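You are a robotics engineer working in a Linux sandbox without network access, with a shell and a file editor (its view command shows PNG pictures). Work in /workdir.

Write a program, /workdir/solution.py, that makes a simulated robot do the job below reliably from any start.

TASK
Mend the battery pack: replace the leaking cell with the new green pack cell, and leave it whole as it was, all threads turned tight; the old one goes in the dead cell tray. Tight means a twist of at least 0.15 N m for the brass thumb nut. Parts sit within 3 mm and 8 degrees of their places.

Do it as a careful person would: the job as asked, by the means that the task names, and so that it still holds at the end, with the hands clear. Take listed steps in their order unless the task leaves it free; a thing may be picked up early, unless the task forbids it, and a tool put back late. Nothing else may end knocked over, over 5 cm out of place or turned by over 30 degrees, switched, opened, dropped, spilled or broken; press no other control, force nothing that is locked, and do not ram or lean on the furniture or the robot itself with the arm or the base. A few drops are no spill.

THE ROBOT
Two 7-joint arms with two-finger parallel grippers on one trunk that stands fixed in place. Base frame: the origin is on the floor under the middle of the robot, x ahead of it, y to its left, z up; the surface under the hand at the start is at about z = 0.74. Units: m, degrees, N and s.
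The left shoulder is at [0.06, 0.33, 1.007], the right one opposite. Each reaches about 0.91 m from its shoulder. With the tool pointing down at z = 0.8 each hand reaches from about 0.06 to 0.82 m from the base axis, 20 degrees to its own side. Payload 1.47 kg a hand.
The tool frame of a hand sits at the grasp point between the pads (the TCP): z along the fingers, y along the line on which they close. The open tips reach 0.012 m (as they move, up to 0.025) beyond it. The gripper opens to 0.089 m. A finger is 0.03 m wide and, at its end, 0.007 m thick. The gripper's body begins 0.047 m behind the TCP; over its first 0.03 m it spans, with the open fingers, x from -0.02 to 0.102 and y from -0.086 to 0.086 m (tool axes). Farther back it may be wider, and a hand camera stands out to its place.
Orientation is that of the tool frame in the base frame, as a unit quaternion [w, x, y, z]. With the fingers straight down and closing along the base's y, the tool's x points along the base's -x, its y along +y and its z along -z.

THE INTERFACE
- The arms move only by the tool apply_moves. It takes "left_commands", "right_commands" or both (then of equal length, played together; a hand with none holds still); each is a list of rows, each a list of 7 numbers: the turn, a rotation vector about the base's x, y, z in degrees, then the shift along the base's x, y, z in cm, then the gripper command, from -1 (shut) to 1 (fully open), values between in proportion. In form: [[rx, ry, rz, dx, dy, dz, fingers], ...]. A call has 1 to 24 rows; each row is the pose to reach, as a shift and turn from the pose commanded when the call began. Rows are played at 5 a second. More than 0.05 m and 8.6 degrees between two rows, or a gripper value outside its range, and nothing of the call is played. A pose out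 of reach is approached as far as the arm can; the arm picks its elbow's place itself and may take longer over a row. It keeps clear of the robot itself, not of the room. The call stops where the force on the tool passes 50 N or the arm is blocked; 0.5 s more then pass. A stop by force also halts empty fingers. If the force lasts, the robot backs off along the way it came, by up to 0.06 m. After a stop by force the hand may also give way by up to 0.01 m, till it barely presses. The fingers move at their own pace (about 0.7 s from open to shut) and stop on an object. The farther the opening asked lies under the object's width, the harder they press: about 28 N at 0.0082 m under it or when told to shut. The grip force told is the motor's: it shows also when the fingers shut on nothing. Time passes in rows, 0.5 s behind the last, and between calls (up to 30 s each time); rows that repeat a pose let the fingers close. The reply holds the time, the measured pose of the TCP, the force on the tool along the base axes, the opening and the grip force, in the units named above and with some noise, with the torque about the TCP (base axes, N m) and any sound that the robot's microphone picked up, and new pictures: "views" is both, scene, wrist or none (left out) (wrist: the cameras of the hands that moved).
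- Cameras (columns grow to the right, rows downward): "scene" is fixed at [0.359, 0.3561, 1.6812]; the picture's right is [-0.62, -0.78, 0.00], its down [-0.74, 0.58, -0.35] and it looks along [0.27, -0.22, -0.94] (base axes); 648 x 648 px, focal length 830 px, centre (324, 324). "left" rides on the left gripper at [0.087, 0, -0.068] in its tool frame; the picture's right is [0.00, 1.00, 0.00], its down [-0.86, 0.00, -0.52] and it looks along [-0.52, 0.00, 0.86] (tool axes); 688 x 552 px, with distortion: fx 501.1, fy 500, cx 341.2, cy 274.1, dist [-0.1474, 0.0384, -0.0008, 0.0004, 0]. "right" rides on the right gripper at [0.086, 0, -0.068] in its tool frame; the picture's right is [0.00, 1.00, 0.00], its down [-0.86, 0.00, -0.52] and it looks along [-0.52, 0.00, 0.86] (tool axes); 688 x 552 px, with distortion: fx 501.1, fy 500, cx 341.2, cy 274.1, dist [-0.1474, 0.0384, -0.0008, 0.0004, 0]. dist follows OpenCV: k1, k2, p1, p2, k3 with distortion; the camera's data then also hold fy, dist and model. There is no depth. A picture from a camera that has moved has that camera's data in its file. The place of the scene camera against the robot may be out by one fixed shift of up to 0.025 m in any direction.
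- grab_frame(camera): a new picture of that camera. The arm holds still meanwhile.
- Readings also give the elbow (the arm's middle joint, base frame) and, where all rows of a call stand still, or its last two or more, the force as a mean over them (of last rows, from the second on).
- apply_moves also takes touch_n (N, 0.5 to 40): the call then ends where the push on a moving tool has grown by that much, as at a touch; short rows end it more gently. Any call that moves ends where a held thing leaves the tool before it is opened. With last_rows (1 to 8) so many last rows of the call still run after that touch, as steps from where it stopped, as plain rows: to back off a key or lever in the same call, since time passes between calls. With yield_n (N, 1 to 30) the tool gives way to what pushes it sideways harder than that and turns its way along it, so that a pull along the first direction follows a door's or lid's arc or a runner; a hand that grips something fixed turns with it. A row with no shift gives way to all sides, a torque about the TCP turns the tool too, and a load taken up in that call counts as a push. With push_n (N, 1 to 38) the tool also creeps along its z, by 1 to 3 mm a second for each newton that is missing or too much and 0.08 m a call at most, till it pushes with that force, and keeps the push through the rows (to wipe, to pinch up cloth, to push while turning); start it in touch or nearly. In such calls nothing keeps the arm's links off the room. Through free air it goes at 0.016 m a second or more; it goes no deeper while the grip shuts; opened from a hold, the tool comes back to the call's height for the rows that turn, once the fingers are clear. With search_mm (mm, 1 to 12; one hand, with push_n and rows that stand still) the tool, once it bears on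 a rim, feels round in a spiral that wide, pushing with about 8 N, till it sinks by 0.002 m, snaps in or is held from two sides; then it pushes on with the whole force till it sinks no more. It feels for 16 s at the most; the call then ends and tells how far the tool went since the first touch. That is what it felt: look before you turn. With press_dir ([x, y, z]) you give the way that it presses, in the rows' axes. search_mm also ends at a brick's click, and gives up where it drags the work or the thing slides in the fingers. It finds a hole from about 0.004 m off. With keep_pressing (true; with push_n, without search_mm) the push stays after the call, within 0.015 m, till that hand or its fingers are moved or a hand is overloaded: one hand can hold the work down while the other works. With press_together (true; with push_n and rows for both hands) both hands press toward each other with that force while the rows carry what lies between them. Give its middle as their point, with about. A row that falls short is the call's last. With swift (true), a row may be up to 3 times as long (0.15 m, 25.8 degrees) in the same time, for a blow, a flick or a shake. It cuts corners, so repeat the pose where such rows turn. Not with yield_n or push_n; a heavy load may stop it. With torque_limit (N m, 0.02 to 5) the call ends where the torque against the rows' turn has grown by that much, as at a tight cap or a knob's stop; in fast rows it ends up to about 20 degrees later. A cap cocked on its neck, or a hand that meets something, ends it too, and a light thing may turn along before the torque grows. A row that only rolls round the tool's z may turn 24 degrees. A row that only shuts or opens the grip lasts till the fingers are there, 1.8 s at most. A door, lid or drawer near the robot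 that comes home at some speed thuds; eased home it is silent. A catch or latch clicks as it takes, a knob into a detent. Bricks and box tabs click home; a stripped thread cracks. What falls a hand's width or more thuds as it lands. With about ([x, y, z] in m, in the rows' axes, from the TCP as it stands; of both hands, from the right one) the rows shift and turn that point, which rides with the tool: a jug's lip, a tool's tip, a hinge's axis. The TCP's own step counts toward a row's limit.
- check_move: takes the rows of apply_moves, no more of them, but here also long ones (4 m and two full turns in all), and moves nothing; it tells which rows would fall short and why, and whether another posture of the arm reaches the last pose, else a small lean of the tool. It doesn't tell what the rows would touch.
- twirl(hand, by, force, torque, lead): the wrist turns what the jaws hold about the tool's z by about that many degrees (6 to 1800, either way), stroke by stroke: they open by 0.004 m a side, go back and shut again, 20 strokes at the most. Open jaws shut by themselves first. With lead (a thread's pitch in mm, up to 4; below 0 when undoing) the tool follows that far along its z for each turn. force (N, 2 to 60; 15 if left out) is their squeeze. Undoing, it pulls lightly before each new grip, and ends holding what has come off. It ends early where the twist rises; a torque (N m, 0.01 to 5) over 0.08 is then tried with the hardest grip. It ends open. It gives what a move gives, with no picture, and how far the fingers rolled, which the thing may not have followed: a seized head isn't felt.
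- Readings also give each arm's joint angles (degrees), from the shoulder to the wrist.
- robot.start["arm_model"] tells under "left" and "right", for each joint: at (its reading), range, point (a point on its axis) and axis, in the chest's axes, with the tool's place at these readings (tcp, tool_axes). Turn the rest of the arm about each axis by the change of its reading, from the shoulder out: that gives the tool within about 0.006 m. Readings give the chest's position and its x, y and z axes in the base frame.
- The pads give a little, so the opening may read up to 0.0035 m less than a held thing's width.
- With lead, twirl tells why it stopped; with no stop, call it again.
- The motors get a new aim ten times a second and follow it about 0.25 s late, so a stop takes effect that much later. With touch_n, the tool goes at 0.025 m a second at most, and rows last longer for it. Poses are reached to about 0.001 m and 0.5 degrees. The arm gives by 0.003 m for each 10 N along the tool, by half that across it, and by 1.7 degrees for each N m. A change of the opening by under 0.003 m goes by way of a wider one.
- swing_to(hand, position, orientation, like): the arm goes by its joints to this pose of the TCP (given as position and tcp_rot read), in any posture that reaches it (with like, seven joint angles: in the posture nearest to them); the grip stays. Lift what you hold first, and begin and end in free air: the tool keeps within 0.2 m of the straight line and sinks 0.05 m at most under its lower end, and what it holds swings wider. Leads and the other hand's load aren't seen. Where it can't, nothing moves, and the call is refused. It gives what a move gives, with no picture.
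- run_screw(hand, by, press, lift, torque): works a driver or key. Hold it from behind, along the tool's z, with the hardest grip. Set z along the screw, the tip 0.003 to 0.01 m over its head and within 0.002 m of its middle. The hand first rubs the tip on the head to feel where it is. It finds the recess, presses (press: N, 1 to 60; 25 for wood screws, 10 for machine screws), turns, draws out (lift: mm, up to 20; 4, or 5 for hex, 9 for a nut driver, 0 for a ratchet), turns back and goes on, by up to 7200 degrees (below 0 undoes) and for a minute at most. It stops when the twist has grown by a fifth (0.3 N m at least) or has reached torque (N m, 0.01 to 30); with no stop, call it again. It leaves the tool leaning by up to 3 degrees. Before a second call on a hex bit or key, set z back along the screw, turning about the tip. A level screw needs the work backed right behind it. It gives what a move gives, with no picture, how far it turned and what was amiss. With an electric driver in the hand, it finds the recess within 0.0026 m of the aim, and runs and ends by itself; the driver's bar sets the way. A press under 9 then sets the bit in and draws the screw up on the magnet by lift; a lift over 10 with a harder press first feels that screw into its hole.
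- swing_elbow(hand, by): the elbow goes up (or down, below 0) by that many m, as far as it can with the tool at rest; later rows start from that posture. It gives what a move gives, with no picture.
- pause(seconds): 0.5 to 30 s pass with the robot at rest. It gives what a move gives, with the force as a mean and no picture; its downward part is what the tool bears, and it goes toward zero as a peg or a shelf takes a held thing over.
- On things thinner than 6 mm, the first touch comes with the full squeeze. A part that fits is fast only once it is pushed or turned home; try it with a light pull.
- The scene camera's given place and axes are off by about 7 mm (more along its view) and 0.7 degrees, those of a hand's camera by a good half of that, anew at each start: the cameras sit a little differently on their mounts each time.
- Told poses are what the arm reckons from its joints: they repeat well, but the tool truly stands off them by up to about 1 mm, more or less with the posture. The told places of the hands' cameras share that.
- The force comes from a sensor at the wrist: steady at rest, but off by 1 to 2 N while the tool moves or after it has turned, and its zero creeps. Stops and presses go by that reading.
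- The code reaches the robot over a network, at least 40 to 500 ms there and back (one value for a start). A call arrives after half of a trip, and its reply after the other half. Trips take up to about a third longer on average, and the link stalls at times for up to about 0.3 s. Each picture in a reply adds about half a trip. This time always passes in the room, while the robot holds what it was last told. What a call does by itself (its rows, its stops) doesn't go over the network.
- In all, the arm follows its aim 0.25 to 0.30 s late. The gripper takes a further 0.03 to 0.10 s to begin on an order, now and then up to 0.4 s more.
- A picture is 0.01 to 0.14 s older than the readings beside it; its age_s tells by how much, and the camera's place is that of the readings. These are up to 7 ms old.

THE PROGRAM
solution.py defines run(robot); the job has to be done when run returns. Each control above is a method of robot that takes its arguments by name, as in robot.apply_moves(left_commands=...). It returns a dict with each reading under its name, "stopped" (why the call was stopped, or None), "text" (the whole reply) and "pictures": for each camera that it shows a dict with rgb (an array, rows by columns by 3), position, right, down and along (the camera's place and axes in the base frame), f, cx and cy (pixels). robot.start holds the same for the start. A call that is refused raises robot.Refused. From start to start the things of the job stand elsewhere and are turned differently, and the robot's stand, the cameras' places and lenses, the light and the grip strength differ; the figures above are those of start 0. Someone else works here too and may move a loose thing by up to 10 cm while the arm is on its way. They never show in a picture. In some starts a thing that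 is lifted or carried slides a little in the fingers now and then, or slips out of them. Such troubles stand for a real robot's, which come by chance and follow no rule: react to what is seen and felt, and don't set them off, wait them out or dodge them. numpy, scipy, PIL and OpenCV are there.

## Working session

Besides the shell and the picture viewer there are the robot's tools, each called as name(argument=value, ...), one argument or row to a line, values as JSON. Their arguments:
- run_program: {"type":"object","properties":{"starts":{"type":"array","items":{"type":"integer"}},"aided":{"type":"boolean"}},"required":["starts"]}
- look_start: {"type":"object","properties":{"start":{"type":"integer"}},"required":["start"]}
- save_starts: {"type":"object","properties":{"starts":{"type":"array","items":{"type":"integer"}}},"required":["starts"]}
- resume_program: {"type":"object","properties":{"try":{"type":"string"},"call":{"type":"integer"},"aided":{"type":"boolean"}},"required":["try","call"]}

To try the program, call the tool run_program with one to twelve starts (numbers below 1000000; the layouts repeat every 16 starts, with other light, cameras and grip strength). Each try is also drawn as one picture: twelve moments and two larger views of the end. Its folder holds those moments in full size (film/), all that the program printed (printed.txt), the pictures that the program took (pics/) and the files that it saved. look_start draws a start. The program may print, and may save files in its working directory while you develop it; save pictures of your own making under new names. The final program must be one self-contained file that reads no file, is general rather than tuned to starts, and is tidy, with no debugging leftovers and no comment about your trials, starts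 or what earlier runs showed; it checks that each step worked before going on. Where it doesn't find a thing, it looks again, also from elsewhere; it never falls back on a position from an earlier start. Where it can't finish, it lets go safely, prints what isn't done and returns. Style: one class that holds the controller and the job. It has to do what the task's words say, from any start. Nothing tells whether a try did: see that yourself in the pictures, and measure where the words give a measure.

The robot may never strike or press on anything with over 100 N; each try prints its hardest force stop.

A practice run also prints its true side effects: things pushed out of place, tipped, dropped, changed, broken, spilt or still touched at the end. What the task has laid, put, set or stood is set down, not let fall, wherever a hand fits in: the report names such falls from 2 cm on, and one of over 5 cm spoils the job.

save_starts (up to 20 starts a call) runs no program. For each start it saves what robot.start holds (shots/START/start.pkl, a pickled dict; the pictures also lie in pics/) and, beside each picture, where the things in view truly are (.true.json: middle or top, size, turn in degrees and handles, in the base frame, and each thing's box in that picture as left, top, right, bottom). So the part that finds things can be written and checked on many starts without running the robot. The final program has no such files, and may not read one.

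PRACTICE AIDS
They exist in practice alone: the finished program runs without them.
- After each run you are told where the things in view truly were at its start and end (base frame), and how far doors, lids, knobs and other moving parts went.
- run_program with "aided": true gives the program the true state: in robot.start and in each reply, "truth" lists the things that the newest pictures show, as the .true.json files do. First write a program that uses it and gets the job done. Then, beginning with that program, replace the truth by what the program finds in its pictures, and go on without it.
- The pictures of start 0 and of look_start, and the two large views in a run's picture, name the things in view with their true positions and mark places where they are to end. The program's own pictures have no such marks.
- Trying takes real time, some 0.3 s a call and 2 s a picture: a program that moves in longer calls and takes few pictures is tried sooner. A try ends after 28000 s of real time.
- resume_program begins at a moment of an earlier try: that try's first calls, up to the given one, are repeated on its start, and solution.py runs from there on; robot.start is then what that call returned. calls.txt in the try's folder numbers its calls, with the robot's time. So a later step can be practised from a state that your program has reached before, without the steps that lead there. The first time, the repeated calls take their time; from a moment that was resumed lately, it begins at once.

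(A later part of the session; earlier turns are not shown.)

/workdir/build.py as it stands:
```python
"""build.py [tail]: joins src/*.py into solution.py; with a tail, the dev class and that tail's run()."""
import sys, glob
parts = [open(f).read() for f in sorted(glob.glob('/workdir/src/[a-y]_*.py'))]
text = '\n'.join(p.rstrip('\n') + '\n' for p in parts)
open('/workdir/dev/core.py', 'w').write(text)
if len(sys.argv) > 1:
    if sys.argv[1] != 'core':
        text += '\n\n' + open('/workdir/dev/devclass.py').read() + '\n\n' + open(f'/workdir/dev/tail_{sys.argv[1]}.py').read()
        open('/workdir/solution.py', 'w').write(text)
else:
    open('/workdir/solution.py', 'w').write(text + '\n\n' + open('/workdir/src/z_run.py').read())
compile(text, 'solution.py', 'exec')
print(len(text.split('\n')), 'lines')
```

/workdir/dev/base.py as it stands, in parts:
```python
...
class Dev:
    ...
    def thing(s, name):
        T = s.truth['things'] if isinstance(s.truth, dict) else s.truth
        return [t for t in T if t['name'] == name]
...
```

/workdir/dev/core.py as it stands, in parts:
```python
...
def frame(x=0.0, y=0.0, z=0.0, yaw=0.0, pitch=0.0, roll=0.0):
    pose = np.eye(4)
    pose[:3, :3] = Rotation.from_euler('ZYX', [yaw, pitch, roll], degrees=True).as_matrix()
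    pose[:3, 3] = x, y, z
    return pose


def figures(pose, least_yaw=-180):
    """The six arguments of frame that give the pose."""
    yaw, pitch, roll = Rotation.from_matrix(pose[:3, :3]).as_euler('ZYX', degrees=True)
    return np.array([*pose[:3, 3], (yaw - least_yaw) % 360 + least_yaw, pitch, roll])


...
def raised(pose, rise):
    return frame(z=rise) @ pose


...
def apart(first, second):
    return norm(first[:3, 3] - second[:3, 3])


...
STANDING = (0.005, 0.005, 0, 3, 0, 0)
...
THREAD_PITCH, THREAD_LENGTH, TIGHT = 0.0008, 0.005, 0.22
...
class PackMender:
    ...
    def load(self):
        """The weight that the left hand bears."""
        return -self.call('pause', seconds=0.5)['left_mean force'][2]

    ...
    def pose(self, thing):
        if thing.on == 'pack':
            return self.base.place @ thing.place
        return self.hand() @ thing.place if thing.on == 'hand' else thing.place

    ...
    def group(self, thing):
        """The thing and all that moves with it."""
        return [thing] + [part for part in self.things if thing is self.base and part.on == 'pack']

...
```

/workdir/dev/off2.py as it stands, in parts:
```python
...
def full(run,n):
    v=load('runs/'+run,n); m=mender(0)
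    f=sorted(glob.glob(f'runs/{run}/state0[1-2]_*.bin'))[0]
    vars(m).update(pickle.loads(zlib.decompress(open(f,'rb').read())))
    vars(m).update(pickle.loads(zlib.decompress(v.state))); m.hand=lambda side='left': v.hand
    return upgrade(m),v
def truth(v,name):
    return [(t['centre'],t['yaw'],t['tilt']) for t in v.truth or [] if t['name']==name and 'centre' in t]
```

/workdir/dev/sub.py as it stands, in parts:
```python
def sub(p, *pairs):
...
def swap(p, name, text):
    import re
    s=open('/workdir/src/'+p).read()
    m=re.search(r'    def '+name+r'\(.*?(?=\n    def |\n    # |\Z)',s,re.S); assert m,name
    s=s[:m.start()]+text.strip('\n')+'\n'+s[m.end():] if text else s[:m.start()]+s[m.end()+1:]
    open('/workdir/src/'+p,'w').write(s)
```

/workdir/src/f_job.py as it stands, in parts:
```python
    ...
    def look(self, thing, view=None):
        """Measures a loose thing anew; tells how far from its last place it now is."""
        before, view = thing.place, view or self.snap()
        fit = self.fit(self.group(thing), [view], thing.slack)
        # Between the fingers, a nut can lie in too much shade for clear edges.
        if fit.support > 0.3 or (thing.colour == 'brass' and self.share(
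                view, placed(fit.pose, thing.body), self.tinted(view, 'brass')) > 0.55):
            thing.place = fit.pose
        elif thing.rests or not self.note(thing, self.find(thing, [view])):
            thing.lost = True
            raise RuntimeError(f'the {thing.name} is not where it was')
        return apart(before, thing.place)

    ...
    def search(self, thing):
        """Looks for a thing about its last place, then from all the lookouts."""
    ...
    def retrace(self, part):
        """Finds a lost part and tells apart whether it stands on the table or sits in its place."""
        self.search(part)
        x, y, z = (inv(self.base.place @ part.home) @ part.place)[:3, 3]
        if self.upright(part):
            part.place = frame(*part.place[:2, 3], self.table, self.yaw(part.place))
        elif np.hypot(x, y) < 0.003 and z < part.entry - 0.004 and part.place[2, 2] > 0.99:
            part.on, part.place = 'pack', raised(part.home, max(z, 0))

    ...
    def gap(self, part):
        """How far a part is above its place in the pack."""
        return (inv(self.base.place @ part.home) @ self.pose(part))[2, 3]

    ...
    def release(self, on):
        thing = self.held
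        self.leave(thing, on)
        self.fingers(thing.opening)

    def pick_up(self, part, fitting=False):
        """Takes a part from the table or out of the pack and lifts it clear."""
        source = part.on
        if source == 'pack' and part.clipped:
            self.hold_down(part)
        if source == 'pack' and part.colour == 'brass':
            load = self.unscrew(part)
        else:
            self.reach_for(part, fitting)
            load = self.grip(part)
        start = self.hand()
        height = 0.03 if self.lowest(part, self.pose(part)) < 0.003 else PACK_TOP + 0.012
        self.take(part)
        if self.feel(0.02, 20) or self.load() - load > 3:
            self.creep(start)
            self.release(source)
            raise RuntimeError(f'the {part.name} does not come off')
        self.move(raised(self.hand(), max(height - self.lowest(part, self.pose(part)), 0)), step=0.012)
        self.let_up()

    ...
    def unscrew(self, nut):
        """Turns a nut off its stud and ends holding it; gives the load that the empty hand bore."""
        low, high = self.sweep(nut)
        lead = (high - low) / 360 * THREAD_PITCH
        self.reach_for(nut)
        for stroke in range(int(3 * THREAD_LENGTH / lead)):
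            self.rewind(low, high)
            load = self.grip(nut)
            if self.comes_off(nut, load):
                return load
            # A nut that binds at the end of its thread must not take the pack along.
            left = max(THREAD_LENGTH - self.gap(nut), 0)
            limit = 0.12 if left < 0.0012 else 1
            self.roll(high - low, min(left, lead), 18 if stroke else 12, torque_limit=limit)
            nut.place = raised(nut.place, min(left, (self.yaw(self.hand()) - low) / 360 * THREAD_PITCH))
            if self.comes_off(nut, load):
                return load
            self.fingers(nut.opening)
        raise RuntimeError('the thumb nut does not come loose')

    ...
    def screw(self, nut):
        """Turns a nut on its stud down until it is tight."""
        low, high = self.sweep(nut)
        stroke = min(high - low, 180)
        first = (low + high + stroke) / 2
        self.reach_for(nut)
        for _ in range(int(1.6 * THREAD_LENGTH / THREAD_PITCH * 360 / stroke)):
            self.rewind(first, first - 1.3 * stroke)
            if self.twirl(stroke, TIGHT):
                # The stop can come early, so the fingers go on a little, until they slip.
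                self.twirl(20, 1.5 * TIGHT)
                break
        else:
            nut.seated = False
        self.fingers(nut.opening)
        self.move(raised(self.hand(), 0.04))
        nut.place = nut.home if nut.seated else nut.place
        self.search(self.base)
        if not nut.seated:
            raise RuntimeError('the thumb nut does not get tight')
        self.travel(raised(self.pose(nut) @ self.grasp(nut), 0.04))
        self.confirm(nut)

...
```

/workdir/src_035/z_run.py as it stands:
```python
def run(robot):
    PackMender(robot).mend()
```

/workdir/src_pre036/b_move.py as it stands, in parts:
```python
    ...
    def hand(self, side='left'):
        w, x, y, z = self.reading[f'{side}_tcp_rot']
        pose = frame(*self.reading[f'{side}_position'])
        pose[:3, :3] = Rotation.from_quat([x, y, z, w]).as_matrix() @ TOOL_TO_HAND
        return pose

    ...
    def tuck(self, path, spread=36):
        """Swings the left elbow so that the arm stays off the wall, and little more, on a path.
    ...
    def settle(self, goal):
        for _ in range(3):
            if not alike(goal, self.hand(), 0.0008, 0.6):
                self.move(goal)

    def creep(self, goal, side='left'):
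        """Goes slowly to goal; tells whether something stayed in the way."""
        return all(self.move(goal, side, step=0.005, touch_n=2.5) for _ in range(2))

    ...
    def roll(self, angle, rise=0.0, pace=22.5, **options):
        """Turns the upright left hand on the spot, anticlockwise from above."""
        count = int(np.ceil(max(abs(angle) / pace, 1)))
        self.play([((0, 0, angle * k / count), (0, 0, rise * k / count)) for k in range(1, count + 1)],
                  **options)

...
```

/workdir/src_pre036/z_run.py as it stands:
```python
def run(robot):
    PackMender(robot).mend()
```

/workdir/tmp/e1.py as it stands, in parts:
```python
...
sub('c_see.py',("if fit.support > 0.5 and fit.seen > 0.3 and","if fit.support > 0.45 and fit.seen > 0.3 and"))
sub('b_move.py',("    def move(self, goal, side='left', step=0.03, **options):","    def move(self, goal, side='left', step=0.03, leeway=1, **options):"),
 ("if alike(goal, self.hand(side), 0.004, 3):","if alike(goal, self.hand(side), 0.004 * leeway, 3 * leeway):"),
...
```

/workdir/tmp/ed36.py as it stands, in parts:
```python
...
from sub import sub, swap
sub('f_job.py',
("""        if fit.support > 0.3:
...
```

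```bash
cd /workdir; cat > tmp/ed37.py <<'EOF'
import sys
sys.path.insert(0,'dev')
from sub import sub, swap
swap('b_move.py','rewind','''
    def rewind(self, nut, first, last):
        """Turns the open hand on a nut to the first yaw, with the elbow ready for a turn to the last."""
        yaw = self.yaw(self.hand())
        self.tuck([self.hand() @ frame(yaw=stop - yaw)
                   for stop in (*np.linspace(yaw, first, 20), *np.linspace(first, last, 20))], np.inf)
        self.roll(first - yaw)
        self.settle(frame(*raised(self.pose(nut), nut.grip)[:3, 3], first))
''')
sub('f_job.py',
("self.rewind(low, high)","self.rewind(nut, low, high)"),
("""            self.rewind(first, first - 1.3 * stroke)
""","""            self.rewind(nut, first, first - 1.3 * stroke)
            nut.place = raised(nut.place, -min(self.gap(nut), stroke / 360 * THREAD_PITCH))
"""),
("""        nut.place = nut.home if nut.seated else nut.place
""","""        nut.place = nut.home
"""),
("""        fit = self.fit(self.group(thing), [view], thing.slack)
""","""        fit = self.fit(self.group(thing), [view], thing.slack)
        if thing is self.base and fit.support < 0.5:
            fits = [self.fit(self.group(thing), [view], thing.slack, fit.pose @ frame(x, y))
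                    for x, y in product((-0.009, 0, 0.009), repeat=2)]
            fit = max([fit, *(fit for fit in fits if fit.support > 0.5)], key=lambda fit: fit.support)
"""),
("""        self.search(part)
        x, y, z =""","""        self.search(part)
        if apart(part.place, self.base.place) < 0.1:
            self.look(self.base)
        x, y, z ="""),
("""            self.creep(start)
            self.release(source)
""","""            self.creep(start)
            caught = part.clipped and height > 0.03 and apart(self.pose(part), self.base.place) < 0.07
            self.release('pack' if caught else source)
"""),
)
EOF
python tmp/ed37.py; python build.py core; awk 'length>108' src/*.py; cat > tmp/t37.py <<'EOF'
import sys,os; sys.path.insert(0,'/workdir/dev'); os.chdir('/workdir')
from off2 import *
import time
for n in (93,94,95):
    m,v=full('036_start44',n); t=time.time()
    try: d=m.look(m.base,v)
    except RuntimeError as e: d=e
    print(n,d,figures(m.base.place).round(4),m.fit(m.group(m.base),[v],STANDING).support,truth(v,'battery pack base'),round(time.time()-t,1))
EOF
python tmp/t37.py; grep -h "fit pack(table)" runs/03[46]*/log.txt | grep "v\[[0-9]*\]" | awk '{for(i=1;i<=NF;i++) if($i=="sup") print int($(i+1)*10)}' | sort | uniq -c
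```

```text
1589 lines
93 0.014138367366259121 [  0.546    0.0679   0.7411 -95.6655   0.       0.    ] 0.7402597402597403 [([0.547, 0.068, 0.776], -96.0, 0)] 0.9
94 0.00834374970220528 [  0.5461   0.0675   0.7411 -95.594    0.       0.    ] 0.6773255813953488 [([0.547, 0.068, 0.776], -96.0, 0)] 1.0
95 0.009365918669255473 [  0.546    0.0678   0.7411 -95.6146   0.       0.    ] 0.6601731601731602 [([0.547, 0.068, 0.776], -96.0, 0)] 0.9
    107 0
    232 1
    172 2
    157 3
    115 4
    215 5
    340 6
    446 7
    569 8
    188 9
```

```bash
cd /workdir; python build.py; rm -rf src_037; cp -r src src_037; python -m pyflakes solution.py 2>/dev/null | head; grep -n "open(\|truth" solution.py
```

```text
1589 lines
```

run_program(
  starts=[112,113,114,115,116,117,118,119,124,125,126,127],
)

```text
start 112: the program ran to its end; ended at 1586 s after 816 calls; force stops 0; side effects: none; picture: runs/037_start112/film.png
truly, at the start (base frame, m): battery pack base middle [0.539, 0.198, 0.776], turned -110.0 degrees; battery pack cover middle [0.539, 0.198, 0.789], turned -110.0 degrees; green pack cell middle [0.57, 0.024, 0.749], turned -68.0 degrees; brass thumb nut middle [0.56, 0.258, 0.809], turned -110.0 degrees; brass thumb nut middle [0.517, 0.138, 0.809], turned -110.0 degrees; dead cell tray top [0.656, 0.395, 0.744], turned 90.0 degrees; battery box switch middle [0.686, -0.119, 0.827], turned to -12.0 degrees (shut -12.0, open 12.0); yellow rig plug middle [0.569, -0.094, 0.745], turned 90.0 degrees; yellow banana lead middle [0.458, -0.12, 0.742]; yellow rig plug middle [0.569, -0.146, 0.745], turned 90.0 degrees; battery box middle [0.716, -0.12, 0.782], turned -90.0 degrees; black rig plug middle [0.577, -0.204, 0.745],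 turned 90.0 degrees; black banana lead middle [0.466, -0.23, 0.742]; black rig plug middle [0.577, -0.256, 0.745], turned 90.0 degrees; ammeter middle [0.716, -0.252, 0.802], turned -90.0 degrees; spare cell holder middle [0.666, 0.27, 0.749], turned -90.0 degrees
truly, at the end (base frame, m): battery pack base middle [0.532, 0.198, 0.776], turned -109.0 degrees; battery pack cover middle [0.533, 0.198, 0.789], turned -109.0 degrees; brass thumb nut middle [0.553, 0.259, 0.809], turned 25.0 degrees; brass thumb nut middle [0.511, 0.138, 0.809], turned -8.0 degrees; spare cell holder middle [0.666, 0.27, 0.749], turned -90.0 degrees; dead cell tray middle [0.656, 0.395, 0.752], turned -90.0 degrees; battery pack leaflet middle [0.871, 0.185, 0.873], turned -81.0 degrees; black banana lead middle [0.466, -0.23, 0.742]; red rig plug middle [0.573, -0.315, 0.745], turned 90.0 degrees; black rig plug middle [0.577, -0.204, 0.745], turned 90.0 degrees; yellow banana lead middle [0.458, -0.12, 0.742]; yellow rig plug middle [0.569, -0.094, 0.745], turned 90.0 degrees; converter middle [0.716, -0.408, 0.787], turned -90.0 degrees; ammeter middle [0.716, -0.252, 0.802], turned -90.0 degrees; yellow rig plug middle [0.569, -0.146, 0.745], turned 90.0 degrees; battery box switch middle [0.686, -0.119, 0.827], turned to -12.0 degrees (shut -12.0, open 12.0)
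truly, parts that move: battery box switch turns from -12 (shut) to 12 (open) degrees: -12 at the start, -12 to -12 on the way, -12 at the end
The pack is mended.

start 113: the program ran to its end; ended at 1741 s after 819 calls; force stops 0; side effects: none; picture: runs/037_start113/film.png
truly, at the start (base frame, m): battery pack base middle [0.553, 0.197, 0.776], turned -121.0 degrees; battery pack cover middle [0.553, 0.197, 0.789], turned -121.0 degrees; green pack cell middle [0.554, 0.044, 0.749], turned -82.0 degrees; brass thumb nut middle [0.586, 0.252, 0.809], turned -121.0 degrees; brass thumb nut middle [0.52, 0.142, 0.809], turned -121.0 degrees; dead cell tray top [0.706, 0.395, 0.744], turned 90.0 degrees; yellow banana lead middle [0.508, -0.12, 0.742]; yellow rig plug middle [0.619, -0.094, 0.745], turned 90.0 degrees; battery box switch middle [0.736, -0.119, 0.827], turned to -12.0 degrees (shut -12.0, open 12.0); yellow rig plug middle [0.619, -0.146, 0.745], turned 90.0 degrees; black banana lead middle [0.516, -0.23, 0.742]; black rig plug middle [0.627, -0.204, 0.745], turned 90.0 degrees; battery box middle [0.766, -0.12, 0.782], turned -90.0 degrees; black rig plug middle [0.627, -0.256, 0.745], turned 90.0 degrees; dead cell tray middle [0.706, 0.395, 0.752], turned -90.0 degrees; spare cell holder middle [0.716, 0.27, 0.749], turned -90.0 degrees
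truly, at the end (base frame, m): battery pack base middle [0.553, 0.198, 0.776], turned -121.0 degrees; battery pack cover middle [0.554, 0.197, 0.789], turned -121.0 degrees; brass thumb nut middle [0.587, 0.252, 0.809], turned -30.0 degrees; brass thumb nut middle [0.52, 0.143, 0.809], turned -55.0 degrees; spare cell holder middle [0.716, 0.27, 0.749], turned -90.0 degrees; dead cell tray middle [0.706, 0.395, 0.752], turned -90.0 degrees; black banana lead middle [0.516, -0.23, 0.742]; yellow rig plug middle [0.619, -0.094, 0.745], turned 90.0 degrees; battery pack leaflet middle [0.92, 0.223, 0.873], turned -105.0 degrees; red rig plug middle [0.623, -0.315, 0.745], turned 90.0 degrees; battery box switch middle [0.736, -0.119, 0.827], turned to -12.0 degrees (shut -12.0, open 12.0); yellow banana lead middle [0.508, -0.12, 0.742]; black rig plug middle [0.627, -0.204, 0.745], turned 90.0 degrees; yellow rig plug middle [0.619, -0.146, 0.745], turned 90.0 degrees; battery box middle [0.766, -0.12, 0.782], turned -90.0 degrees; converter middle [0.766, -0.408, 0.787], turned -90.0 degrees
truly, parts that move: battery box switch turns from -12 (shut) to 12 (open) degrees: -12 at the start, -12 to -12 on the way, -12 at the end
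The pack is mended.

start 114: the program ran to its end; ended at 2063 s after 875 calls; force stops 0; side effects: none; picture: runs/037_start114/film.png
truly, at the start (base frame, m): battery pack base middle [0.459, 0.239, 0.776], turned -100.0 degrees; battery pack cover middle [0.459, 0.239, 0.789], turned -100.0 degrees; green pack cell middle [0.581, 0.16, 0.749], turned -85.0 degrees; brass thumb nut middle [0.471, 0.302, 0.809], turned -100.0 degrees; brass thumb nut middle [0.448, 0.176, 0.809], turned -100.0 degrees; dead cell tray top [0.606, 0.445, 0.744], turned 90.0 degrees; battery box switch middle [0.636, -0.069, 0.827], turned to -12.0 degrees (shut -12.0, open 12.0); yellow rig plug middle [0.519, -0.044, 0.745], turned 90.0 degrees; yellow banana lead middle [0.408, -0.07, 0.742]; yellow rig plug middle [0.519, -0.096, 0.745], turned 90.0 degrees; battery box middle [0.666, -0.07, 0.782], turned -90.0 degrees; black rig plug middle [0.527, -0.154, 0.745], turned 90.0 degrees; dead cell tray middle [0.606, 0.445, 0.752], turned -90.0 degrees; black banana lead middle [0.416, -0.18, 0.742]; black rig plug middle [0.527, -0.206, 0.745], turned 90.0 degrees; spare cell holder middle [0.616, 0.32, 0.749], turned -90.0 degrees
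truly, at the end (base frame, m): battery pack cover middle [0.46, 0.24, 0.789], turned -100.0 degrees; brass thumb nut middle [0.473, 0.302, 0.809], turned 54.0 degrees; brass thumb nut middle [0.45, 0.176, 0.809], turned 52.0 degrees; leaking cell middle [0.604, 0.428, 0.753], turned 90.0 degrees; dead cell tray top [0.606, 0.445, 0.744], turned 90.0 degrees; spare cell holder middle [0.616, 0.32, 0.749], turned -90.0 degrees; dead cell tray middle [0.606, 0.445, 0.752], turned -90.0 degrees; yellow rig plug middle [0.519, -0.044, 0.745], turned 90.0 degrees; black banana lead middle [0.416, -0.18, 0.742]; battery pack leaflet middle [0.81, 0.28, 0.873], turned -87.0 degrees; converter middle [0.666, -0.358, 0.787], turned -90.0 degrees; yellow banana lead middle [0.408, -0.07, 0.742]; black rig plug middle [0.527, -0.154, 0.745], turned 90.0 degrees; load box middle [0.666, -0.518, 0.789], turned -90.0 degrees; yellow rig plug middle [0.519, -0.096, 0.745], turned 90.0 degrees; battery box middle [0.666, -0.07, 0.782], turned -90.0 degrees
truly, parts that move: battery box switch turns from -12 (shut) to 12 (open) degrees: -12 at the start, -12 to -12 on the way, -12 at the end
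Trying to tighten the thumb nut: the thumb nut is not where it was
The pack is mended.

start 115: the program ran to its end; ended at 2855 s after 1277 calls; force stops 0; side effects: none; picture: runs/037_start115/film.png
truly, at the start (base frame, m): battery pack base middle [0.666, 0.071, 0.776], turned -42.0 degrees; battery pack cover middle [0.666, 0.071, 0.789], turned -42.0 degrees; green pack cell middle [0.56, 0.211, 0.749], turned -159.0 degrees; brass thumb nut middle [0.618, 0.113, 0.809], turned -42.0 degrees; brass thumb nut middle [0.714, 0.028, 0.809], turned -42.0 degrees; dead cell tray top [0.656, 0.395, 0.744], turned 90.0 degrees; yellow banana lead middle [0.458, -0.12, 0.742]; yellow rig plug middle [0.569, -0.094, 0.745], turned 90.0 degrees; yellow rig plug middle [0.569, -0.146, 0.745], turned 90.0 degrees; battery box switch middle [0.686, -0.119, 0.827], turned to -12.0 degrees (shut -12.0, open 12.0); black banana lead middle [0.466, -0.23, 0.742]; black rig plug middle [0.577, -0.204, 0.745], turned 90.0 degrees; black rig plug middle [0.577, -0.256, 0.745], turned 90.0 degrees; battery box middle [0.716, -0.12, 0.782], turned -90.0 degrees; dead cell tray middle [0.656, 0.395, 0.752], turned -90.0 degrees; spare cell holder middle [0.666, 0.27, 0.749], turned -90.0 degrees
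truly, at the end (base frame, m): battery pack base middle [0.667, 0.072, 0.776], turned -42.0 degrees; battery pack cover middle [0.667, 0.071, 0.789], turned -42.0 degrees; brass thumb nut middle [0.619, 0.115, 0.809], turned 155.0 degrees; brass thumb nut middle [0.714, 0.029, 0.809], turned 12.0 degrees; leaking cell middle [0.656, 0.38, 0.753], turned -90.0 degrees; dead cell tray top [0.656, 0.395, 0.744], turned 90.0 degrees; battery box switch middle [0.686, -0.119, 0.827], turned to -12.0 degrees (shut -12.0, open 12.0); battery box middle [0.716, -0.12, 0.782], turned -90.0 degrees; spare cell holder middle [0.666, 0.27, 0.749], turned -90.0 degrees; yellow rig plug middle [0.569, -0.094, 0.745], turned 90.0 degrees; battery pack leaflet middle [0.92, 0.184, 0.873], turned -91.0 degrees; yellow rig plug middle [0.569, -0.146, 0.745], turned 90.0 degrees; yellow banana lead middle [0.458, -0.12, 0.742]; black banana lead middle [0.466, -0.23, 0.742]; red rig plug middle [0.573, -0.315, 0.745], turned 90.0 degrees; black rig plug middle [0.577, -0.204, 0.745], turned 90.0 degrees
truly, parts that move: battery box switch turns from -12 (shut) to 12 (open) degrees: -12 at the start, -12 to -12 on the way, -12 at the end
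Trying to take off the thumb nut: the thumb nut slipped out of the fingers
Trying to take off the thumb nut: the thumb nut does not stand upright
Trying to fit the new cell: the new cell slipped out of the fingers
The pack is mended.

start 116: the program ran to its end; ended at 1731 s after 818 calls; force stops 0; side effects: none; picture: runs/037_start116/film.png
truly, at the start (base frame, m): battery pack base middle [0.437, 0.313, 0.776], turned -91.0 degrees; battery pack cover middle [0.437, 0.313, 0.789], turned -91.0 degrees; green pack cell middle [0.613, 0.268, 0.749], turned 105.0 degrees; brass thumb nut middle [0.439, 0.377, 0.809], turned -91.0 degrees; brass thumb nut middle [0.436, 0.249, 0.809], turned -91.0 degrees; dead cell tray top [0.606, 0.495, 0.744], turned 90.0 degrees; yellow banana lead middle [0.408, -0.02, 0.742]; yellow rig plug middle [0.519, 0.006, 0.745], turned 90.0 degrees; battery box switch middle [0.636, -0.019, 0.827], turned to -12.0 degrees (shut -12.0, open 12.0); yellow rig plug middle [0.519, -0.046, 0.745], turned 90.0 degrees; black banana lead middle [0.416, -0.13, 0.742]; black rig plug middle [0.527, -0.104, 0.745], turned 90.0 degrees; black rig plug middle [0.527, -0.156, 0.745], turned 90.0 degrees; battery box middle [0.666, -0.02, 0.782], turned -90.0 degrees; ammeter middle [0.666, -0.152, 0.802], turned -90.0 degrees; red rig plug middle [0.523, -0.215, 0.745], turned 90.0 degrees
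truly, at the end (base frame, m): battery pack base middle [0.438, 0.313, 0.776], turned -92.0 degrees; battery pack cover middle [0.439, 0.313, 0.789], turned -92.0 degrees; brass thumb nut middle [0.44, 0.377, 0.809], turned 11.0 degrees; brass thumb nut middle [0.436, 0.249, 0.809], turned 22.0 degrees; leaking cell middle [0.606, 0.482, 0.753], turned 90.0 degrees; dead cell tray top [0.606, 0.495, 0.744], turned 90.0 degrees; spare cell holder middle [0.616, 0.37, 0.749], turned -90.0 degrees; dead cell tray middle [0.606, 0.495, 0.752], turned -90.0 degrees; converter middle [0.666, -0.308, 0.787], turned -90.0 degrees; load box middle [0.666, -0.468, 0.789], turned -90.0 degrees; yellow rig plug middle [0.519, 0.006, 0.745], turned 90.0 degrees; black banana lead middle [0.416, -0.13, 0.742]; yellow banana lead middle [0.408, -0.02, 0.742]; battery pack leaflet middle [0.836, 0.289, 0.873], turned -91.0 degrees; black rig plug middle [0.527, -0.104, 0.745], turned 90.0 degrees; battery box switch middle [0.636, -0.019, 0.827], turned to -12.0 degrees (shut -12.0, open 12.0)
truly, parts that move: battery box switch turns from -12 (shut) to 12 (open) degrees: -12 at the start, -12 to -12 on the way, -12 at the end
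The pack is mended.

start 117: the program ran to its end; ended at 1744 s after 852 calls; force stops 0; side effects: none; picture: runs/037_start117/film.png
truly, at the start (base frame, m): battery pack base middle [0.537, 0.157, 0.776], turned -71.0 degrees; battery pack cover middle [0.537, 0.157, 0.789], turned -71.0 degrees; green pack cell middle [0.735, 0.218, 0.752], turned -68.0 degrees; brass thumb nut middle [0.516, 0.217, 0.809], turned -71.0 degrees; brass thumb nut middle [0.557, 0.096, 0.809], turned -71.0 degrees; dead cell tray top [0.706, 0.445, 0.744], turned 90.0 degrees; yellow banana lead middle [0.508, -0.07, 0.742]; yellow rig plug middle [0.619, -0.044, 0.745], turned 90.0 degrees; yellow rig plug middle [0.619, -0.096, 0.745], turned 90.0 degrees; battery box switch middle [0.736, -0.069, 0.827], turned to -12.0 degrees (shut -12.0, open 12.0); black banana lead middle [0.516, -0.18, 0.742]; black rig plug middle [0.627, -0.154, 0.745], turned 90.0 degrees; black rig plug middle [0.627, -0.206, 0.745], turned 90.0 degrees; battery box middle [0.766, -0.07, 0.782], turned -90.0 degrees; spare cell holder middle [0.686, 0.214, 0.749], turned -113.0 degrees; red rig plug middle [0.623, -0.265, 0.745], turned 90.0 degrees
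truly, at the end (base frame, m): battery pack base middle [0.538, 0.157, 0.776], turned -72.0 degrees; battery pack cover middle [0.538, 0.157, 0.789], turned -71.0 degrees; brass thumb nut middle [0.518, 0.218, 0.809], turned 51.0 degrees; brass thumb nut middle [0.558, 0.096, 0.809], turned 22.0 degrees; leaking cell middle [0.703, 0.431, 0.753], turned 90.0 degrees; dead cell tray top [0.706, 0.445, 0.744], turned 90.0 degrees; spare cell holder middle [0.686, 0.214, 0.749], turned -113.0 degrees; yellow rig plug middle [0.619, -0.044, 0.745], turned 90.0 degrees; yellow banana lead middle [0.508, -0.07, 0.742]; battery box switch middle [0.736, -0.069, 0.827], turned to -12.0 degrees (shut -12.0, open 12.0); yellow rig plug middle [0.619, -0.096, 0.745], turned 90.0 degrees; dead cell tray middle [0.706, 0.445, 0.752], turned -90.0 degrees; battery box middle [0.766, -0.07, 0.782], turned -90.0 degrees; black banana lead middle [0.516, -0.18, 0.742]; black rig plug middle [0.627, -0.154, 0.745], turned 90.0 degrees; black rig plug middle [0.627, -0.206, 0.745], turned 90.0 degrees
truly, parts that move: battery box switch turns from -12 (shut) to 12 (open) degrees: -12 at the start, -12 to -12 on the way, -12 at the end
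Trying to fit the clamp bar: the clamp bar is not where it was
The pack is mended.

start 118: the program ran to its end; ended at 1709 s after 871 calls; force stops 0; side effects: none; picture: runs/037_start118/film.png
truly, at the start (base frame, m): battery pack base middle [0.446, 0.224, 0.776], turned -126.0 degrees; battery pack cover middle [0.446, 0.224, 0.789], turned -126.0 degrees; green pack cell middle [0.425, 0.392, 0.749], turned 170.0 degrees; brass thumb nut middle [0.483, 0.276, 0.809], turned -126.0 degrees; brass thumb nut middle [0.408, 0.172, 0.809], turned -126.0 degrees; dead cell tray top [0.506, 0.545, 0.744], turned 90.0 degrees; battery box switch middle [0.536, 0.031, 0.827], turned to -12.0 degrees (shut -12.0, open 12.0); yellow rig plug middle [0.419, 0.056, 0.745], turned 90.0 degrees; yellow rig plug middle [0.419, 0.004, 0.745], turned 90.0 degrees; battery box middle [0.566, 0.03, 0.782], turned -90.0 degrees; yellow banana lead middle [0.308, 0.03, 0.742]; spare cell holder middle [0.516, 0.42, 0.749], turned -90.0 degrees; black rig plug middle [0.427, -0.054, 0.745], turned 90.0 degrees; dead cell tray middle [0.506, 0.545, 0.752], turned -90.0 degrees; ammeter middle [0.566, -0.102, 0.802], turned -90.0 degrees; black banana lead middle [0.316, -0.08, 0.742]
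truly, at the end (base frame, m): battery pack base middle [0.445, 0.224, 0.776], turned -126.0 degrees; battery pack cover middle [0.445, 0.224, 0.789], turned -126.0 degrees; brass thumb nut middle [0.483, 0.275, 0.809], turned -30.0 degrees; brass thumb nut middle [0.407, 0.172, 0.809], turned 164.0 degrees; leaking cell middle [0.505, 0.53, 0.753], turned 90.0 degrees; dead cell tray top [0.506, 0.545, 0.744], turned 90.0 degrees; battery box switch middle [0.536, 0.031, 0.827], turned to -12.0 degrees (shut -12.0, open 12.0); yellow rig plug middle [0.419, 0.056, 0.745], turned 90.0 degrees; spare cell holder middle [0.516, 0.42, 0.749], turned -90.0 degrees; battery box middle [0.566, 0.03, 0.782], turned -90.0 degrees; yellow rig plug middle [0.419, 0.004, 0.745], turned 90.0 degrees; load box middle [0.566, -0.418, 0.789], turned -90.0 degrees; battery pack leaflet middle [0.759, 0.269, 0.873], turned -87.0 degrees; yellow banana lead middle [0.308, 0.03, 0.742]; converter middle [0.566, -0.258, 0.787], turned -90.0 degrees; black rig plug middle [0.427, -0.054, 0.745], turned 90.0 degrees
truly, parts that move: battery box switch turns from -12 (shut) to 12 (open) degrees: -12 at the start, -12 to -12 on the way, -12 at the end
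The pack is mended.

start 119: the program ran to its end; ended at 1561 s after 827 calls; force stops 0; side effects: none; picture: runs/037_start119/film.png
truly, at the start (base frame, m): battery pack base middle [0.488, 0.126, 0.776], turned -109.0 degrees; battery pack cover middle [0.488, 0.126, 0.789], turned -109.0 degrees; green pack cell middle [0.662, 0.376, 0.749], turned -146.0 degrees; brass thumb nut middle [0.509, 0.187, 0.809], turned -109.0 degrees; brass thumb nut middle [0.467, 0.066, 0.809], turned -109.0 degrees; dead cell tray top [0.556, 0.445, 0.744], turned 90.0 degrees; battery box switch middle [0.586, -0.069, 0.827], turned to -12.0 degrees (shut -12.0, open 12.0); yellow banana lead middle [0.358, -0.07, 0.742]; yellow rig plug middle [0.469, -0.044, 0.745], turned 90.0 degrees; yellow rig plug middle [0.469, -0.096, 0.745], turned 90.0 degrees; black rig plug middle [0.477, -0.154, 0.745], turned 90.0 degrees; black banana lead middle [0.366, -0.18, 0.742]; battery box middle [0.616, -0.07, 0.782], turned -90.0 degrees; black rig plug middle [0.477, -0.206, 0.745], turned 90.0 degrees; ammeter middle [0.616, -0.202, 0.802], turned -90.0 degrees; spare cell holder middle [0.566, 0.32, 0.749], turned -90.0 degrees
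truly, at the end (base frame, m): battery pack base middle [0.487, 0.127, 0.776], turned -109.0 degrees; battery pack cover middle [0.488, 0.127, 0.789], turned -109.0 degrees; brass thumb nut middle [0.508, 0.188, 0.809], turned 14.0 degrees; brass thumb nut middle [0.466, 0.067, 0.809], turned 87.0 degrees; leaking cell middle [0.553, 0.43, 0.753], turned 90.0 degrees; dead cell tray top [0.556, 0.445, 0.744], turned 90.0 degrees; battery box switch middle [0.586, -0.069, 0.827], turned to -12.0 degrees (shut -12.0, open 12.0); yellow rig plug middle [0.469, -0.044, 0.745], turned 90.0 degrees; spare cell holder middle [0.566, 0.32, 0.749], turned -90.0 degrees; battery box middle [0.616, -0.07, 0.782], turned -90.0 degrees; yellow rig plug middle [0.469, -0.096, 0.745], turned 90.0 degrees; yellow banana lead middle [0.358, -0.07, 0.742]; red rig plug middle [0.473, -0.265, 0.745], turned 90.0 degrees; converter middle [0.616, -0.358, 0.787], turned -90.0 degrees; black rig plug middle [0.477, -0.206, 0.745], turned 90.0 degrees; black rig plug middle [0.477, -0.154, 0.745], turned 90.0 degrees
truly, parts that move: battery box switch turns from -12 (shut) to 12 (open) degrees: -12 at the start, -12 to -12 on the way, -12 at the end
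The pack is mended.

start 124: the program ran to its end; ended at 1671 s after 873 calls; force stops 0; side effects: none; picture: runs/037_start124/film.png
truly, at the start (base frame, m): battery pack base middle [0.556, 0.08, 0.776], turned -103.0 degrees; battery pack cover middle [0.556, 0.08, 0.789], turned -103.0 degrees; green pack cell middle [0.499, 0.313, 0.749], turned 48.0 degrees; brass thumb nut middle [0.571, 0.142, 0.809], turned -103.0 degrees; brass thumb nut middle [0.541, 0.018, 0.809], turned -103.0 degrees; dead cell tray top [0.656, 0.445, 0.744], turned 90.0 degrees; yellow banana lead middle [0.458, -0.07, 0.742]; yellow rig plug middle [0.569, -0.044, 0.745], turned 90.0 degrees; yellow rig plug middle [0.569, -0.096, 0.745], turned 90.0 degrees; black banana lead middle [0.466, -0.18, 0.742]; battery box switch middle [0.686, -0.069, 0.827], turned to -12.0 degrees (shut -12.0, open 12.0); black rig plug middle [0.577, -0.154, 0.745], turned 90.0 degrees; black rig plug middle [0.577, -0.206, 0.745], turned 90.0 degrees; battery box middle [0.716, -0.07, 0.782], turned -90.0 degrees; dead cell tray middle [0.656, 0.445, 0.752], turned -90.0 degrees; red rig plug middle [0.573, -0.265, 0.745], turned 90.0 degrees
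truly, at the end (base frame, m): battery pack base middle [0.554, 0.078, 0.776], turned -106.0 degrees; battery pack cover middle [0.554, 0.078, 0.789], turned -106.0 degrees; brass thumb nut middle [0.571, 0.14, 0.809], turned -10.0 degrees; brass thumb nut middle [0.536, 0.017, 0.809], turned 18.0 degrees; leaking cell middle [0.653, 0.429, 0.753], turned 90.0 degrees; dead cell tray top [0.656, 0.445, 0.744], turned 90.0 degrees; battery box switch middle [0.686, -0.069, 0.827], turned to -12.0 degrees (shut -12.0, open 12.0); yellow rig plug middle [0.569, -0.044, 0.745], turned 90.0 degrees; spare cell holder middle [0.666, 0.32, 0.749], turned -90.0 degrees; battery pack leaflet middle [0.83, 0.245, 0.873], turned -86.0 degrees; battery box middle [0.716, -0.07, 0.782], turned -90.0 degrees; yellow rig plug middle [0.569, -0.096, 0.745], turned 90.0 degrees; yellow banana lead middle [0.458, -0.07, 0.742]; black rig plug middle [0.577, -0.154, 0.745], turned 90.0 degrees; red rig plug middle [0.573, -0.265, 0.745], turned 90.0 degrees; black banana lead middle [0.466, -0.18, 0.742]
truly, parts that move: battery box switch turns from -12 (shut) to 12 (open) degrees: -12 at the start, -12 to -12 on the way, -12 at the end
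Trying to take off the cover: there is no room to set the cover down
The pack is mended.

start 125: the program ran to its end; ended at 1641 s after 855 calls; force stops 0; side effects: none; picture: runs/037_start125/film.png
truly, at the start (base frame, m): battery pack base middle [0.498, 0.053, 0.776], turned -112.0 degrees; battery pack cover middle [0.498, 0.053, 0.789], turned -112.0 degrees; green pack cell middle [0.656, 0.099, 0.749], turned -98.0 degrees; brass thumb nut middle [0.523, 0.112, 0.809], turned -112.0 degrees; brass thumb nut middle [0.474, -0.006, 0.809], turned -112.0 degrees; dead cell tray top [0.656, 0.395, 0.744], turned 90.0 degrees; spare cell holder middle [0.666, 0.27, 0.749], turned -90.0 degrees; dead cell tray middle [0.656, 0.395, 0.752], turned -90.0 degrees; yellow banana lead middle [0.458, -0.12, 0.742]; black banana lead middle [0.466, -0.23, 0.742]; yellow rig plug middle [0.569, -0.094, 0.745], turned 90.0 degrees; yellow rig plug middle [0.569, -0.146, 0.745], turned 90.0 degrees; battery box switch middle [0.686, -0.119, 0.827], turned to -12.0 degrees (shut -12.0, open 12.0); black rig plug middle [0.577, -0.204, 0.745], turned 90.0 degrees; black rig plug middle [0.577, -0.256, 0.745], turned 90.0 degrees
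truly, at the end (base frame, m): battery pack base middle [0.491, 0.057, 0.776], turned -113.0 degrees; battery pack cover middle [0.491, 0.057, 0.789], turned -113.0 degrees; brass thumb nut middle [0.516, 0.116, 0.809], turned -12.0 degrees; brass thumb nut middle [0.466, -0.002, 0.809], turned -10.0 degrees; leaking cell middle [0.653, 0.38, 0.753], turned -90.0 degrees; dead cell tray top [0.656, 0.395, 0.744], turned 90.0 degrees; yellow rig plug middle [0.569, -0.094, 0.745], turned 90.0 degrees; spare cell holder middle [0.666, 0.27, 0.749], turned -90.0 degrees; yellow banana lead middle [0.458, -0.12, 0.742]; yellow rig plug middle [0.569, -0.146, 0.745], turned 90.0 degrees; black banana lead middle [0.466, -0.23, 0.742]; battery box middle [0.716, -0.12, 0.782], turned -90.0 degrees; red rig plug middle [0.573, -0.315, 0.745], turned 90.0 degrees; battery pack leaflet middle [0.857, 0.207, 0.873], turned -83.0 degrees; black rig plug middle [0.577, -0.256, 0.745], turned 90.0 degrees; dead cell tray middle [0.656, 0.395, 0.752], turned -90.0 degrees
truly, parts that move: battery box switch turns from -12 (shut) to 12 (open) degrees: -12 at the start, -12 to -12 on the way, -12 at the end
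Trying to fit the new cell: the new cell slipped out of the fingers
The pack is mended.

start 126: the program ran to its end; ended at 1744 s after 831 calls; force stops 0; side effects: none; picture: runs/037_start126/film.png
truly, at the start (base frame, m): battery pack base middle [0.423, 0.2, 0.776], turned -132.0 degrees; battery pack cover middle [0.423, 0.2, 0.789], turned -132.0 degrees; green pack cell middle [0.689, 0.297, 0.749], turned -114.0 degrees; brass thumb nut middle [0.466, 0.248, 0.809], turned -132.0 degrees; brass thumb nut middle [0.38, 0.153, 0.809], turned -132.0 degrees; dead cell tray top [0.606, 0.445, 0.744], turned 90.0 degrees; battery box switch middle [0.636, -0.069, 0.827], turned to -12.0 degrees (shut -12.0, open 12.0); yellow rig plug middle [0.519, -0.044, 0.745], turned 90.0 degrees; yellow banana lead middle [0.408, -0.07, 0.742]; yellow rig plug middle [0.519, -0.096, 0.745], turned 90.0 degrees; battery box middle [0.666, -0.07, 0.782], turned -90.0 degrees; black rig plug middle [0.527, -0.154, 0.745], turned 90.0 degrees; black banana lead middle [0.416, -0.18, 0.742]; black rig plug middle [0.527, -0.206, 0.745], turned 90.0 degrees; ammeter middle [0.666, -0.202, 0.802], turned -90.0 degrees; dead cell tray middle [0.606, 0.445, 0.752], turned -90.0 degrees
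truly, at the end (base frame, m): battery pack base middle [0.425, 0.2, 0.776], turned -132.0 degrees; battery pack cover middle [0.426, 0.2, 0.789], turned -132.0 degrees; brass thumb nut middle [0.468, 0.247, 0.809], turned -80.0 degrees; brass thumb nut middle [0.382, 0.152, 0.809], turned -58.0 degrees; leaking cell middle [0.607, 0.43, 0.753], turned 90.0 degrees; dead cell tray top [0.606, 0.445, 0.744], turned 90.0 degrees; spare cell holder middle [0.616, 0.32, 0.749], turned -90.0 degrees; yellow rig plug middle [0.519, -0.044, 0.745], turned 90.0 degrees; red rig plug middle [0.523, -0.265, 0.745], turned 90.0 degrees; dead cell tray middle [0.606, 0.445, 0.752], turned -90.0 degrees; yellow banana lead middle [0.408, -0.07, 0.742]; battery box switch middle [0.636, -0.069, 0.827], turned to -12.0 degrees (shut -12.0, open 12.0); black rig plug middle [0.527, -0.206, 0.745], turned 90.0 degrees; black banana lead middle [0.416, -0.18, 0.742]; converter middle [0.666, -0.358, 0.787], turned -90.0 degrees; yellow rig plug middle [0.519, -0.096, 0.745], turned 90.0 degrees
truly, parts that move: battery box switch turns from -12 (shut) to 12 (open) degrees: -12 at the start, -12 to -12 on the way, -12 at the end
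The pack is mended.

start 127: the program ran to its end; ended at 1684 s after 852 calls; force stops 0; side effects: none; picture: runs/037_start127/film.png
truly, at the start (base frame, m): battery pack base middle [0.515, 0.077, 0.776], turned -130.0 degrees; battery pack cover middle [0.515, 0.077, 0.789], turned -130.0 degrees; green pack cell middle [0.631, 0.221, 0.749], turned 1.0 degrees; brass thumb nut middle [0.556, 0.126, 0.809], turned -130.0 degrees; brass thumb nut middle [0.474, 0.028, 0.809], turned -130.0 degrees; dead cell tray top [0.556, 0.395, 0.744], turned 90.0 degrees; battery box switch middle [0.586, -0.119, 0.827], turned to -12.0 degrees (shut -12.0, open 12.0); dead cell tray middle [0.556, 0.395, 0.752], turned -90.0 degrees; spare cell holder middle [0.566, 0.27, 0.749], turned -90.0 degrees; yellow rig plug middle [0.469, -0.094, 0.745], turned 90.0 degrees; yellow banana lead middle [0.358, -0.12, 0.742]; yellow rig plug middle [0.469, -0.146, 0.745], turned 90.0 degrees; battery box middle [0.616, -0.12, 0.782], turned -90.0 degrees; black rig plug middle [0.477, -0.204, 0.745], turned 90.0 degrees; black banana lead middle [0.366, -0.23, 0.742]; black rig plug middle [0.477, -0.256, 0.745], turned 90.0 degrees
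truly, at the end (base frame, m): battery pack base middle [0.516, 0.078, 0.776], turned -131.0 degrees; battery pack cover middle [0.515, 0.077, 0.789], turned -130.0 degrees; brass thumb nut middle [0.558, 0.127, 0.809], turned -67.0 degrees; brass thumb nut middle [0.474, 0.03, 0.809], turned -51.0 degrees; leaking cell middle [0.552, 0.379, 0.753], turned 90.0 degrees; dead cell tray top [0.556, 0.395, 0.744], turned 90.0 degrees; battery box switch middle [0.586, -0.119, 0.827], turned to -12.0 degrees (shut -12.0, open 12.0); spare cell holder middle [0.566, 0.27, 0.749], turned -90.0 degrees; yellow rig plug middle [0.469, -0.094, 0.745], turned 90.0 degrees; battery box middle [0.616, -0.12, 0.782], turned -90.0 degrees; battery pack leaflet middle [0.811, 0.163, 0.873], turned -91.0 degrees; yellow rig plug middle [0.469, -0.146, 0.745], turned 90.0 degrees; red rig plug middle [0.473, -0.315, 0.745], turned 90.0 degrees; black rig plug middle [0.477, -0.256, 0.745], turned 90.0 degrees; yellow banana lead middle [0.358, -0.12, 0.742]; converter middle [0.616, -0.408, 0.787], turned -90.0 degrees
truly, parts that move: battery box switch turns from -12 (shut) to 12 (open) degrees: -12 at the start, -12 to -12 on the way, -12 at the end
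Trying to fit the new cell: the new cell is not where it was
The pack is mended.
```

```bash
cd /workdir; cat > dev/verify.py <<'EOF'
"""Sheets of each try: the cells before, the tray, the cells after, the pack before its cover, the end."""
import sys,glob,json,cv2,numpy as np
sys.path.insert(0,'dev'); import pics
def seq(run):
    fs=sorted(glob.glob(f'runs/{run}/pics/*_left.json'),key=lambda f:int(f.split('/')[-1].split('_')[0]))
    return [(f[:-4]+'png',pics.hand(json.load(open(f)))) for f in fs]
def count(im,lo,hi,s):
    h,sa,v=cv2.split(cv2.cvtColor(im,cv2.COLOR_BGR2HSV)); return ((h>=lo)&(h<=hi)&(sa>s)&(v>40)).mean()
rows=[]
for run in sys.argv[2:]:
    S=seq(run); ims=[cv2.imread(f) for f,_ in S]; z=np.array([h[2,3]-0.74 for _,h in S])
    red=np.array([count(i,0,4,130)+count(i,174,180,130) for i in ims])
    green=np.array([count(i,50,78,80) for i in ims]); blue=np.array([count(i,104,122,90) for i in ims])
    high=[k for k in range(12,len(S)) if abs(z[k]-0.141)<0.003]
    before=[k for k in high if green[k]>0.008 and blue[k]<0.015][0]
    tray=[k for k in range(before,len(S)) if abs(z[k]-0.151)<0.003 and red[k]>0.02]
    tray=[k for k in tray if k<tray[0]+12][-1]
    lid=[k for k in high if k>tray and blue[k]>0.015][-1]
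    bars=[k for k in range(tray+1,lid) if abs(z[k]-0.130)<0.005 and green[k]>0.008 and blue[k]<0.015]
    tiles=[]
    for k in (before,tray,bars[1] if len(bars)>1 else bars[0],lid,max(k for k in range(len(S)) if z[k]>0.19)):
        im=ims[k].copy(); cv2.putText(im,run[-3:]+' #'+S[k][0].split('/')[-1][:-9],(5,40),0,1.3,(0,255,255),3)
        tiles.append(cv2.resize(im,None,fx=0.5,fy=0.5,interpolation=cv2.INTER_AREA))
    rows.append(np.hstack(tiles))
cv2.imwrite(sys.argv[1],np.vstack(rows))
EOF
python dev/verify.py tmp/va.png 037_start11{2,3,4,5}; python dev/verify.py tmp/vb.png 037_start11{6,7,8,9}; python dev/verify.py tmp/vc.png 037_start12{4,5,6,7}
```

```text
Traceback (most recent call last):
  File "/workdir/dev/verify.py", line 15, in <module>
    before=[k for k in high if green[k]>0.008 and blue[k]<0.015][0]
           ~~~~~~~~~~~~~~~~~~~~~~~~~~~~~~~~~~~~~~~~~~~~~~~~~~~~~^^^
IndexError: list index out of range
Traceback (most recent call last):
  File "/workdir/dev/verify.py", line 17, in <module>
    tray=[k for k in tray if k<tray[0]+12][-1]
         ~~~~~~~~~~~~~~~~~~~~~~~~~~~~~~~~~^^^^
IndexError: list index out of range
Traceback (most recent call last):
  File "/workdir/dev/verify.py", line 15, in <module>
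    before=[k for k in high if green[k]>0.008 and blue[k]<0.015][0]
           ~~~~~~~~~~~~~~~~~~~~~~~~~~~~~~~~~~~~~~~~~~~~~~~~~~~~~^^^
IndexError: list index out of range
```

View /workdir/tmp/va.png

```text
The path /workdir/tmp/va.png does not exist. Please provide a valid path.
```

```bash
cd /workdir; python - <<'EOF'
import sys; sys.argv=['x','tmp/none.png']
src=open('dev/verify.py').read().split('rows=[]')[0]; exec(src)
for run in ('037_start112','037_start115'):
    S=seq(run)
    for k,(f,h) in enumerate(S):
        z=h[2,3]-0.74
        if k>20 and z>0.125:
            i=cv2.imread(f); print(k,'%.3f r%.3f g%.3f b%.3f'%(z,count(i,0,4,130)+count(i,174,180,130),count(i,50,78,80),count(i,104,122,90)),end=' | ')
    print('\n')
EOF
```

```text
21 0.168 r0.000 g0.000 b0.002 | 23 0.201 r0.001 g0.012 b0.032 | 24 0.137 r0.000 g0.011 b0.051 | 28 0.201 r0.019 g0.010 b0.005 | 29 0.125 r0.003 g0.018 b0.000 | 33 0.200 r0.014 g0.013 b0.000 | 38 0.141 r0.005 g0.035 b0.007 | 39 0.201 r0.003 g0.021 b0.006 | 42 0.161 r0.073 g0.006 b0.000 | 44 0.152 r0.088 g0.000 b0.000 | 47 0.131 r0.011 g0.061 b0.000 | 51 0.131 r0.006 g0.036 b0.000 | 55 0.130 r0.002 g0.029 b0.000 | 59 0.131 r0.001 g0.005 b0.079 | 61 0.141 r0.000 g0.011 b0.042 | 62 0.139 r0.000 g0.003 b0.001 | 64 0.169 r0.000 g0.000 b0.002 | 68 0.130 r0.002 g0.000 b0.000 | 70 0.160 r0.001 g0.001 b0.000 | 72 0.201 r0.002 g0.000 b0.000 | 75 0.131 r0.000 g0.001 b0.000 | 77 0.161 r0.000 g0.005 b0.000 | 79 0.201 r0.000 g0.001 b0.000 | 80 0.156 r0.000 g0.000 b0.000 | 82 0.201 r0.002 g0.000 b0.000 | 

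24 0.200 r0.000 g0.005 b0.000 | 25 0.200 r0.001 g0.009 b0.000 | 26 0.200 r0.002 g0.008 b0.000 | 31 0.200 r0.001 g0.008 b0.000 | 32 0.201 r0.001 g0.009 b0.000 | 33 0.200 r0.003 g0.008 b0.000 | 38 0.201 r0.000 g0.006 b0.000 | 39 0.200 r0.001 g0.010 b0.000 | 40 0.201 r0.003 g0.008 b0.000 | 45 0.201 r0.001 g0.008 b0.000 | 46 0.200 r0.001 g0.009 b0.000 | 47 0.201 r0.003 g0.008 b0.000 | 52 0.200 r0.000 g0.006 b0.000 | 53 0.200 r0.001 g0.009 b0.000 | 54 0.201 r0.003 g0.008 b0.000 | 59 0.201 r0.001 g0.008 b0.000 | 60 0.200 r0.001 g0.009 b0.000 | 61 0.200 r0.003 g0.008 b0.000 | 66 0.200 r0.000 g0.006 b0.000 | 67 0.200 r0.001 g0.009 b0.000 | 68 0.200 r0.003 g0.008 b0.000 | 73 0.201 r0.000 g0.005 b0.000 | 74 0.200 r0.001 g0.009 b0.000 | 75 0.200 r0.002 g0.008 b0.000 | 76 0.155 r0.000 g0.002 b0.000 | 80 0.154 r0.000 g0.000 b0.000 | 82 0.168 r0.000 g0.000 b0.002 | 84 0.200 r0.001 g0.007 b0.019 | 85 0.137 r0.000 g0.010 b0.057 | 89 0.201 r0.001 g0.017 b0.000 | 94 0.201 r0.001 g0.015 b0.000 | 99 0.140 r0.015 g0.034 b0.007 | 100 0.200 r0.024 g0.022 b0.012 | 103 0.160 r0.073 g0.004 b0.000 | 105 0.151 r0.100 g0.001 b0.000 | 108 0.201 r0.013 g0.027 b0.013 | 109 0.201 r0.014 g0.016 b0.025 | 110 0.200 r0.043 g0.009 b0.016 | 113 0.130 r0.010 g0.055 b0.000 | 117 0.130 r0.004 g0.040 b0.000 | 121 0.130 r0.004 g0.024 b0.000 | 125 0.130 r0.002 g0.007 b0.082 | 127 0.140 r0.000 g0.011 b0.056 | 128 0.139 r0.064 g0.000 b0.000 | 130 0.168 r0.000 g0.000 b0.002 | 134 0.131 r0.000 g0.000 b0.000 | 136 0.160 r0.000 g0.001 b0.000 | 138 0.201 r0.000 g0.001 b0.000 | 141 0.131 r0.000 g0.000 b0.000 | 143 0.160 r0.000 g0.004 b0.000 | 145 0.200 r0.001 g0.002 b0.000 | 146 0.155 r0.000 g0.002 b0.000 | 148 0.200 r0.001 g0.002 b0.000 | 149 0.155 r0.000 g0.002 b0.000 | 151 0.200 r0.000 g0.001 b0.000 | 
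```

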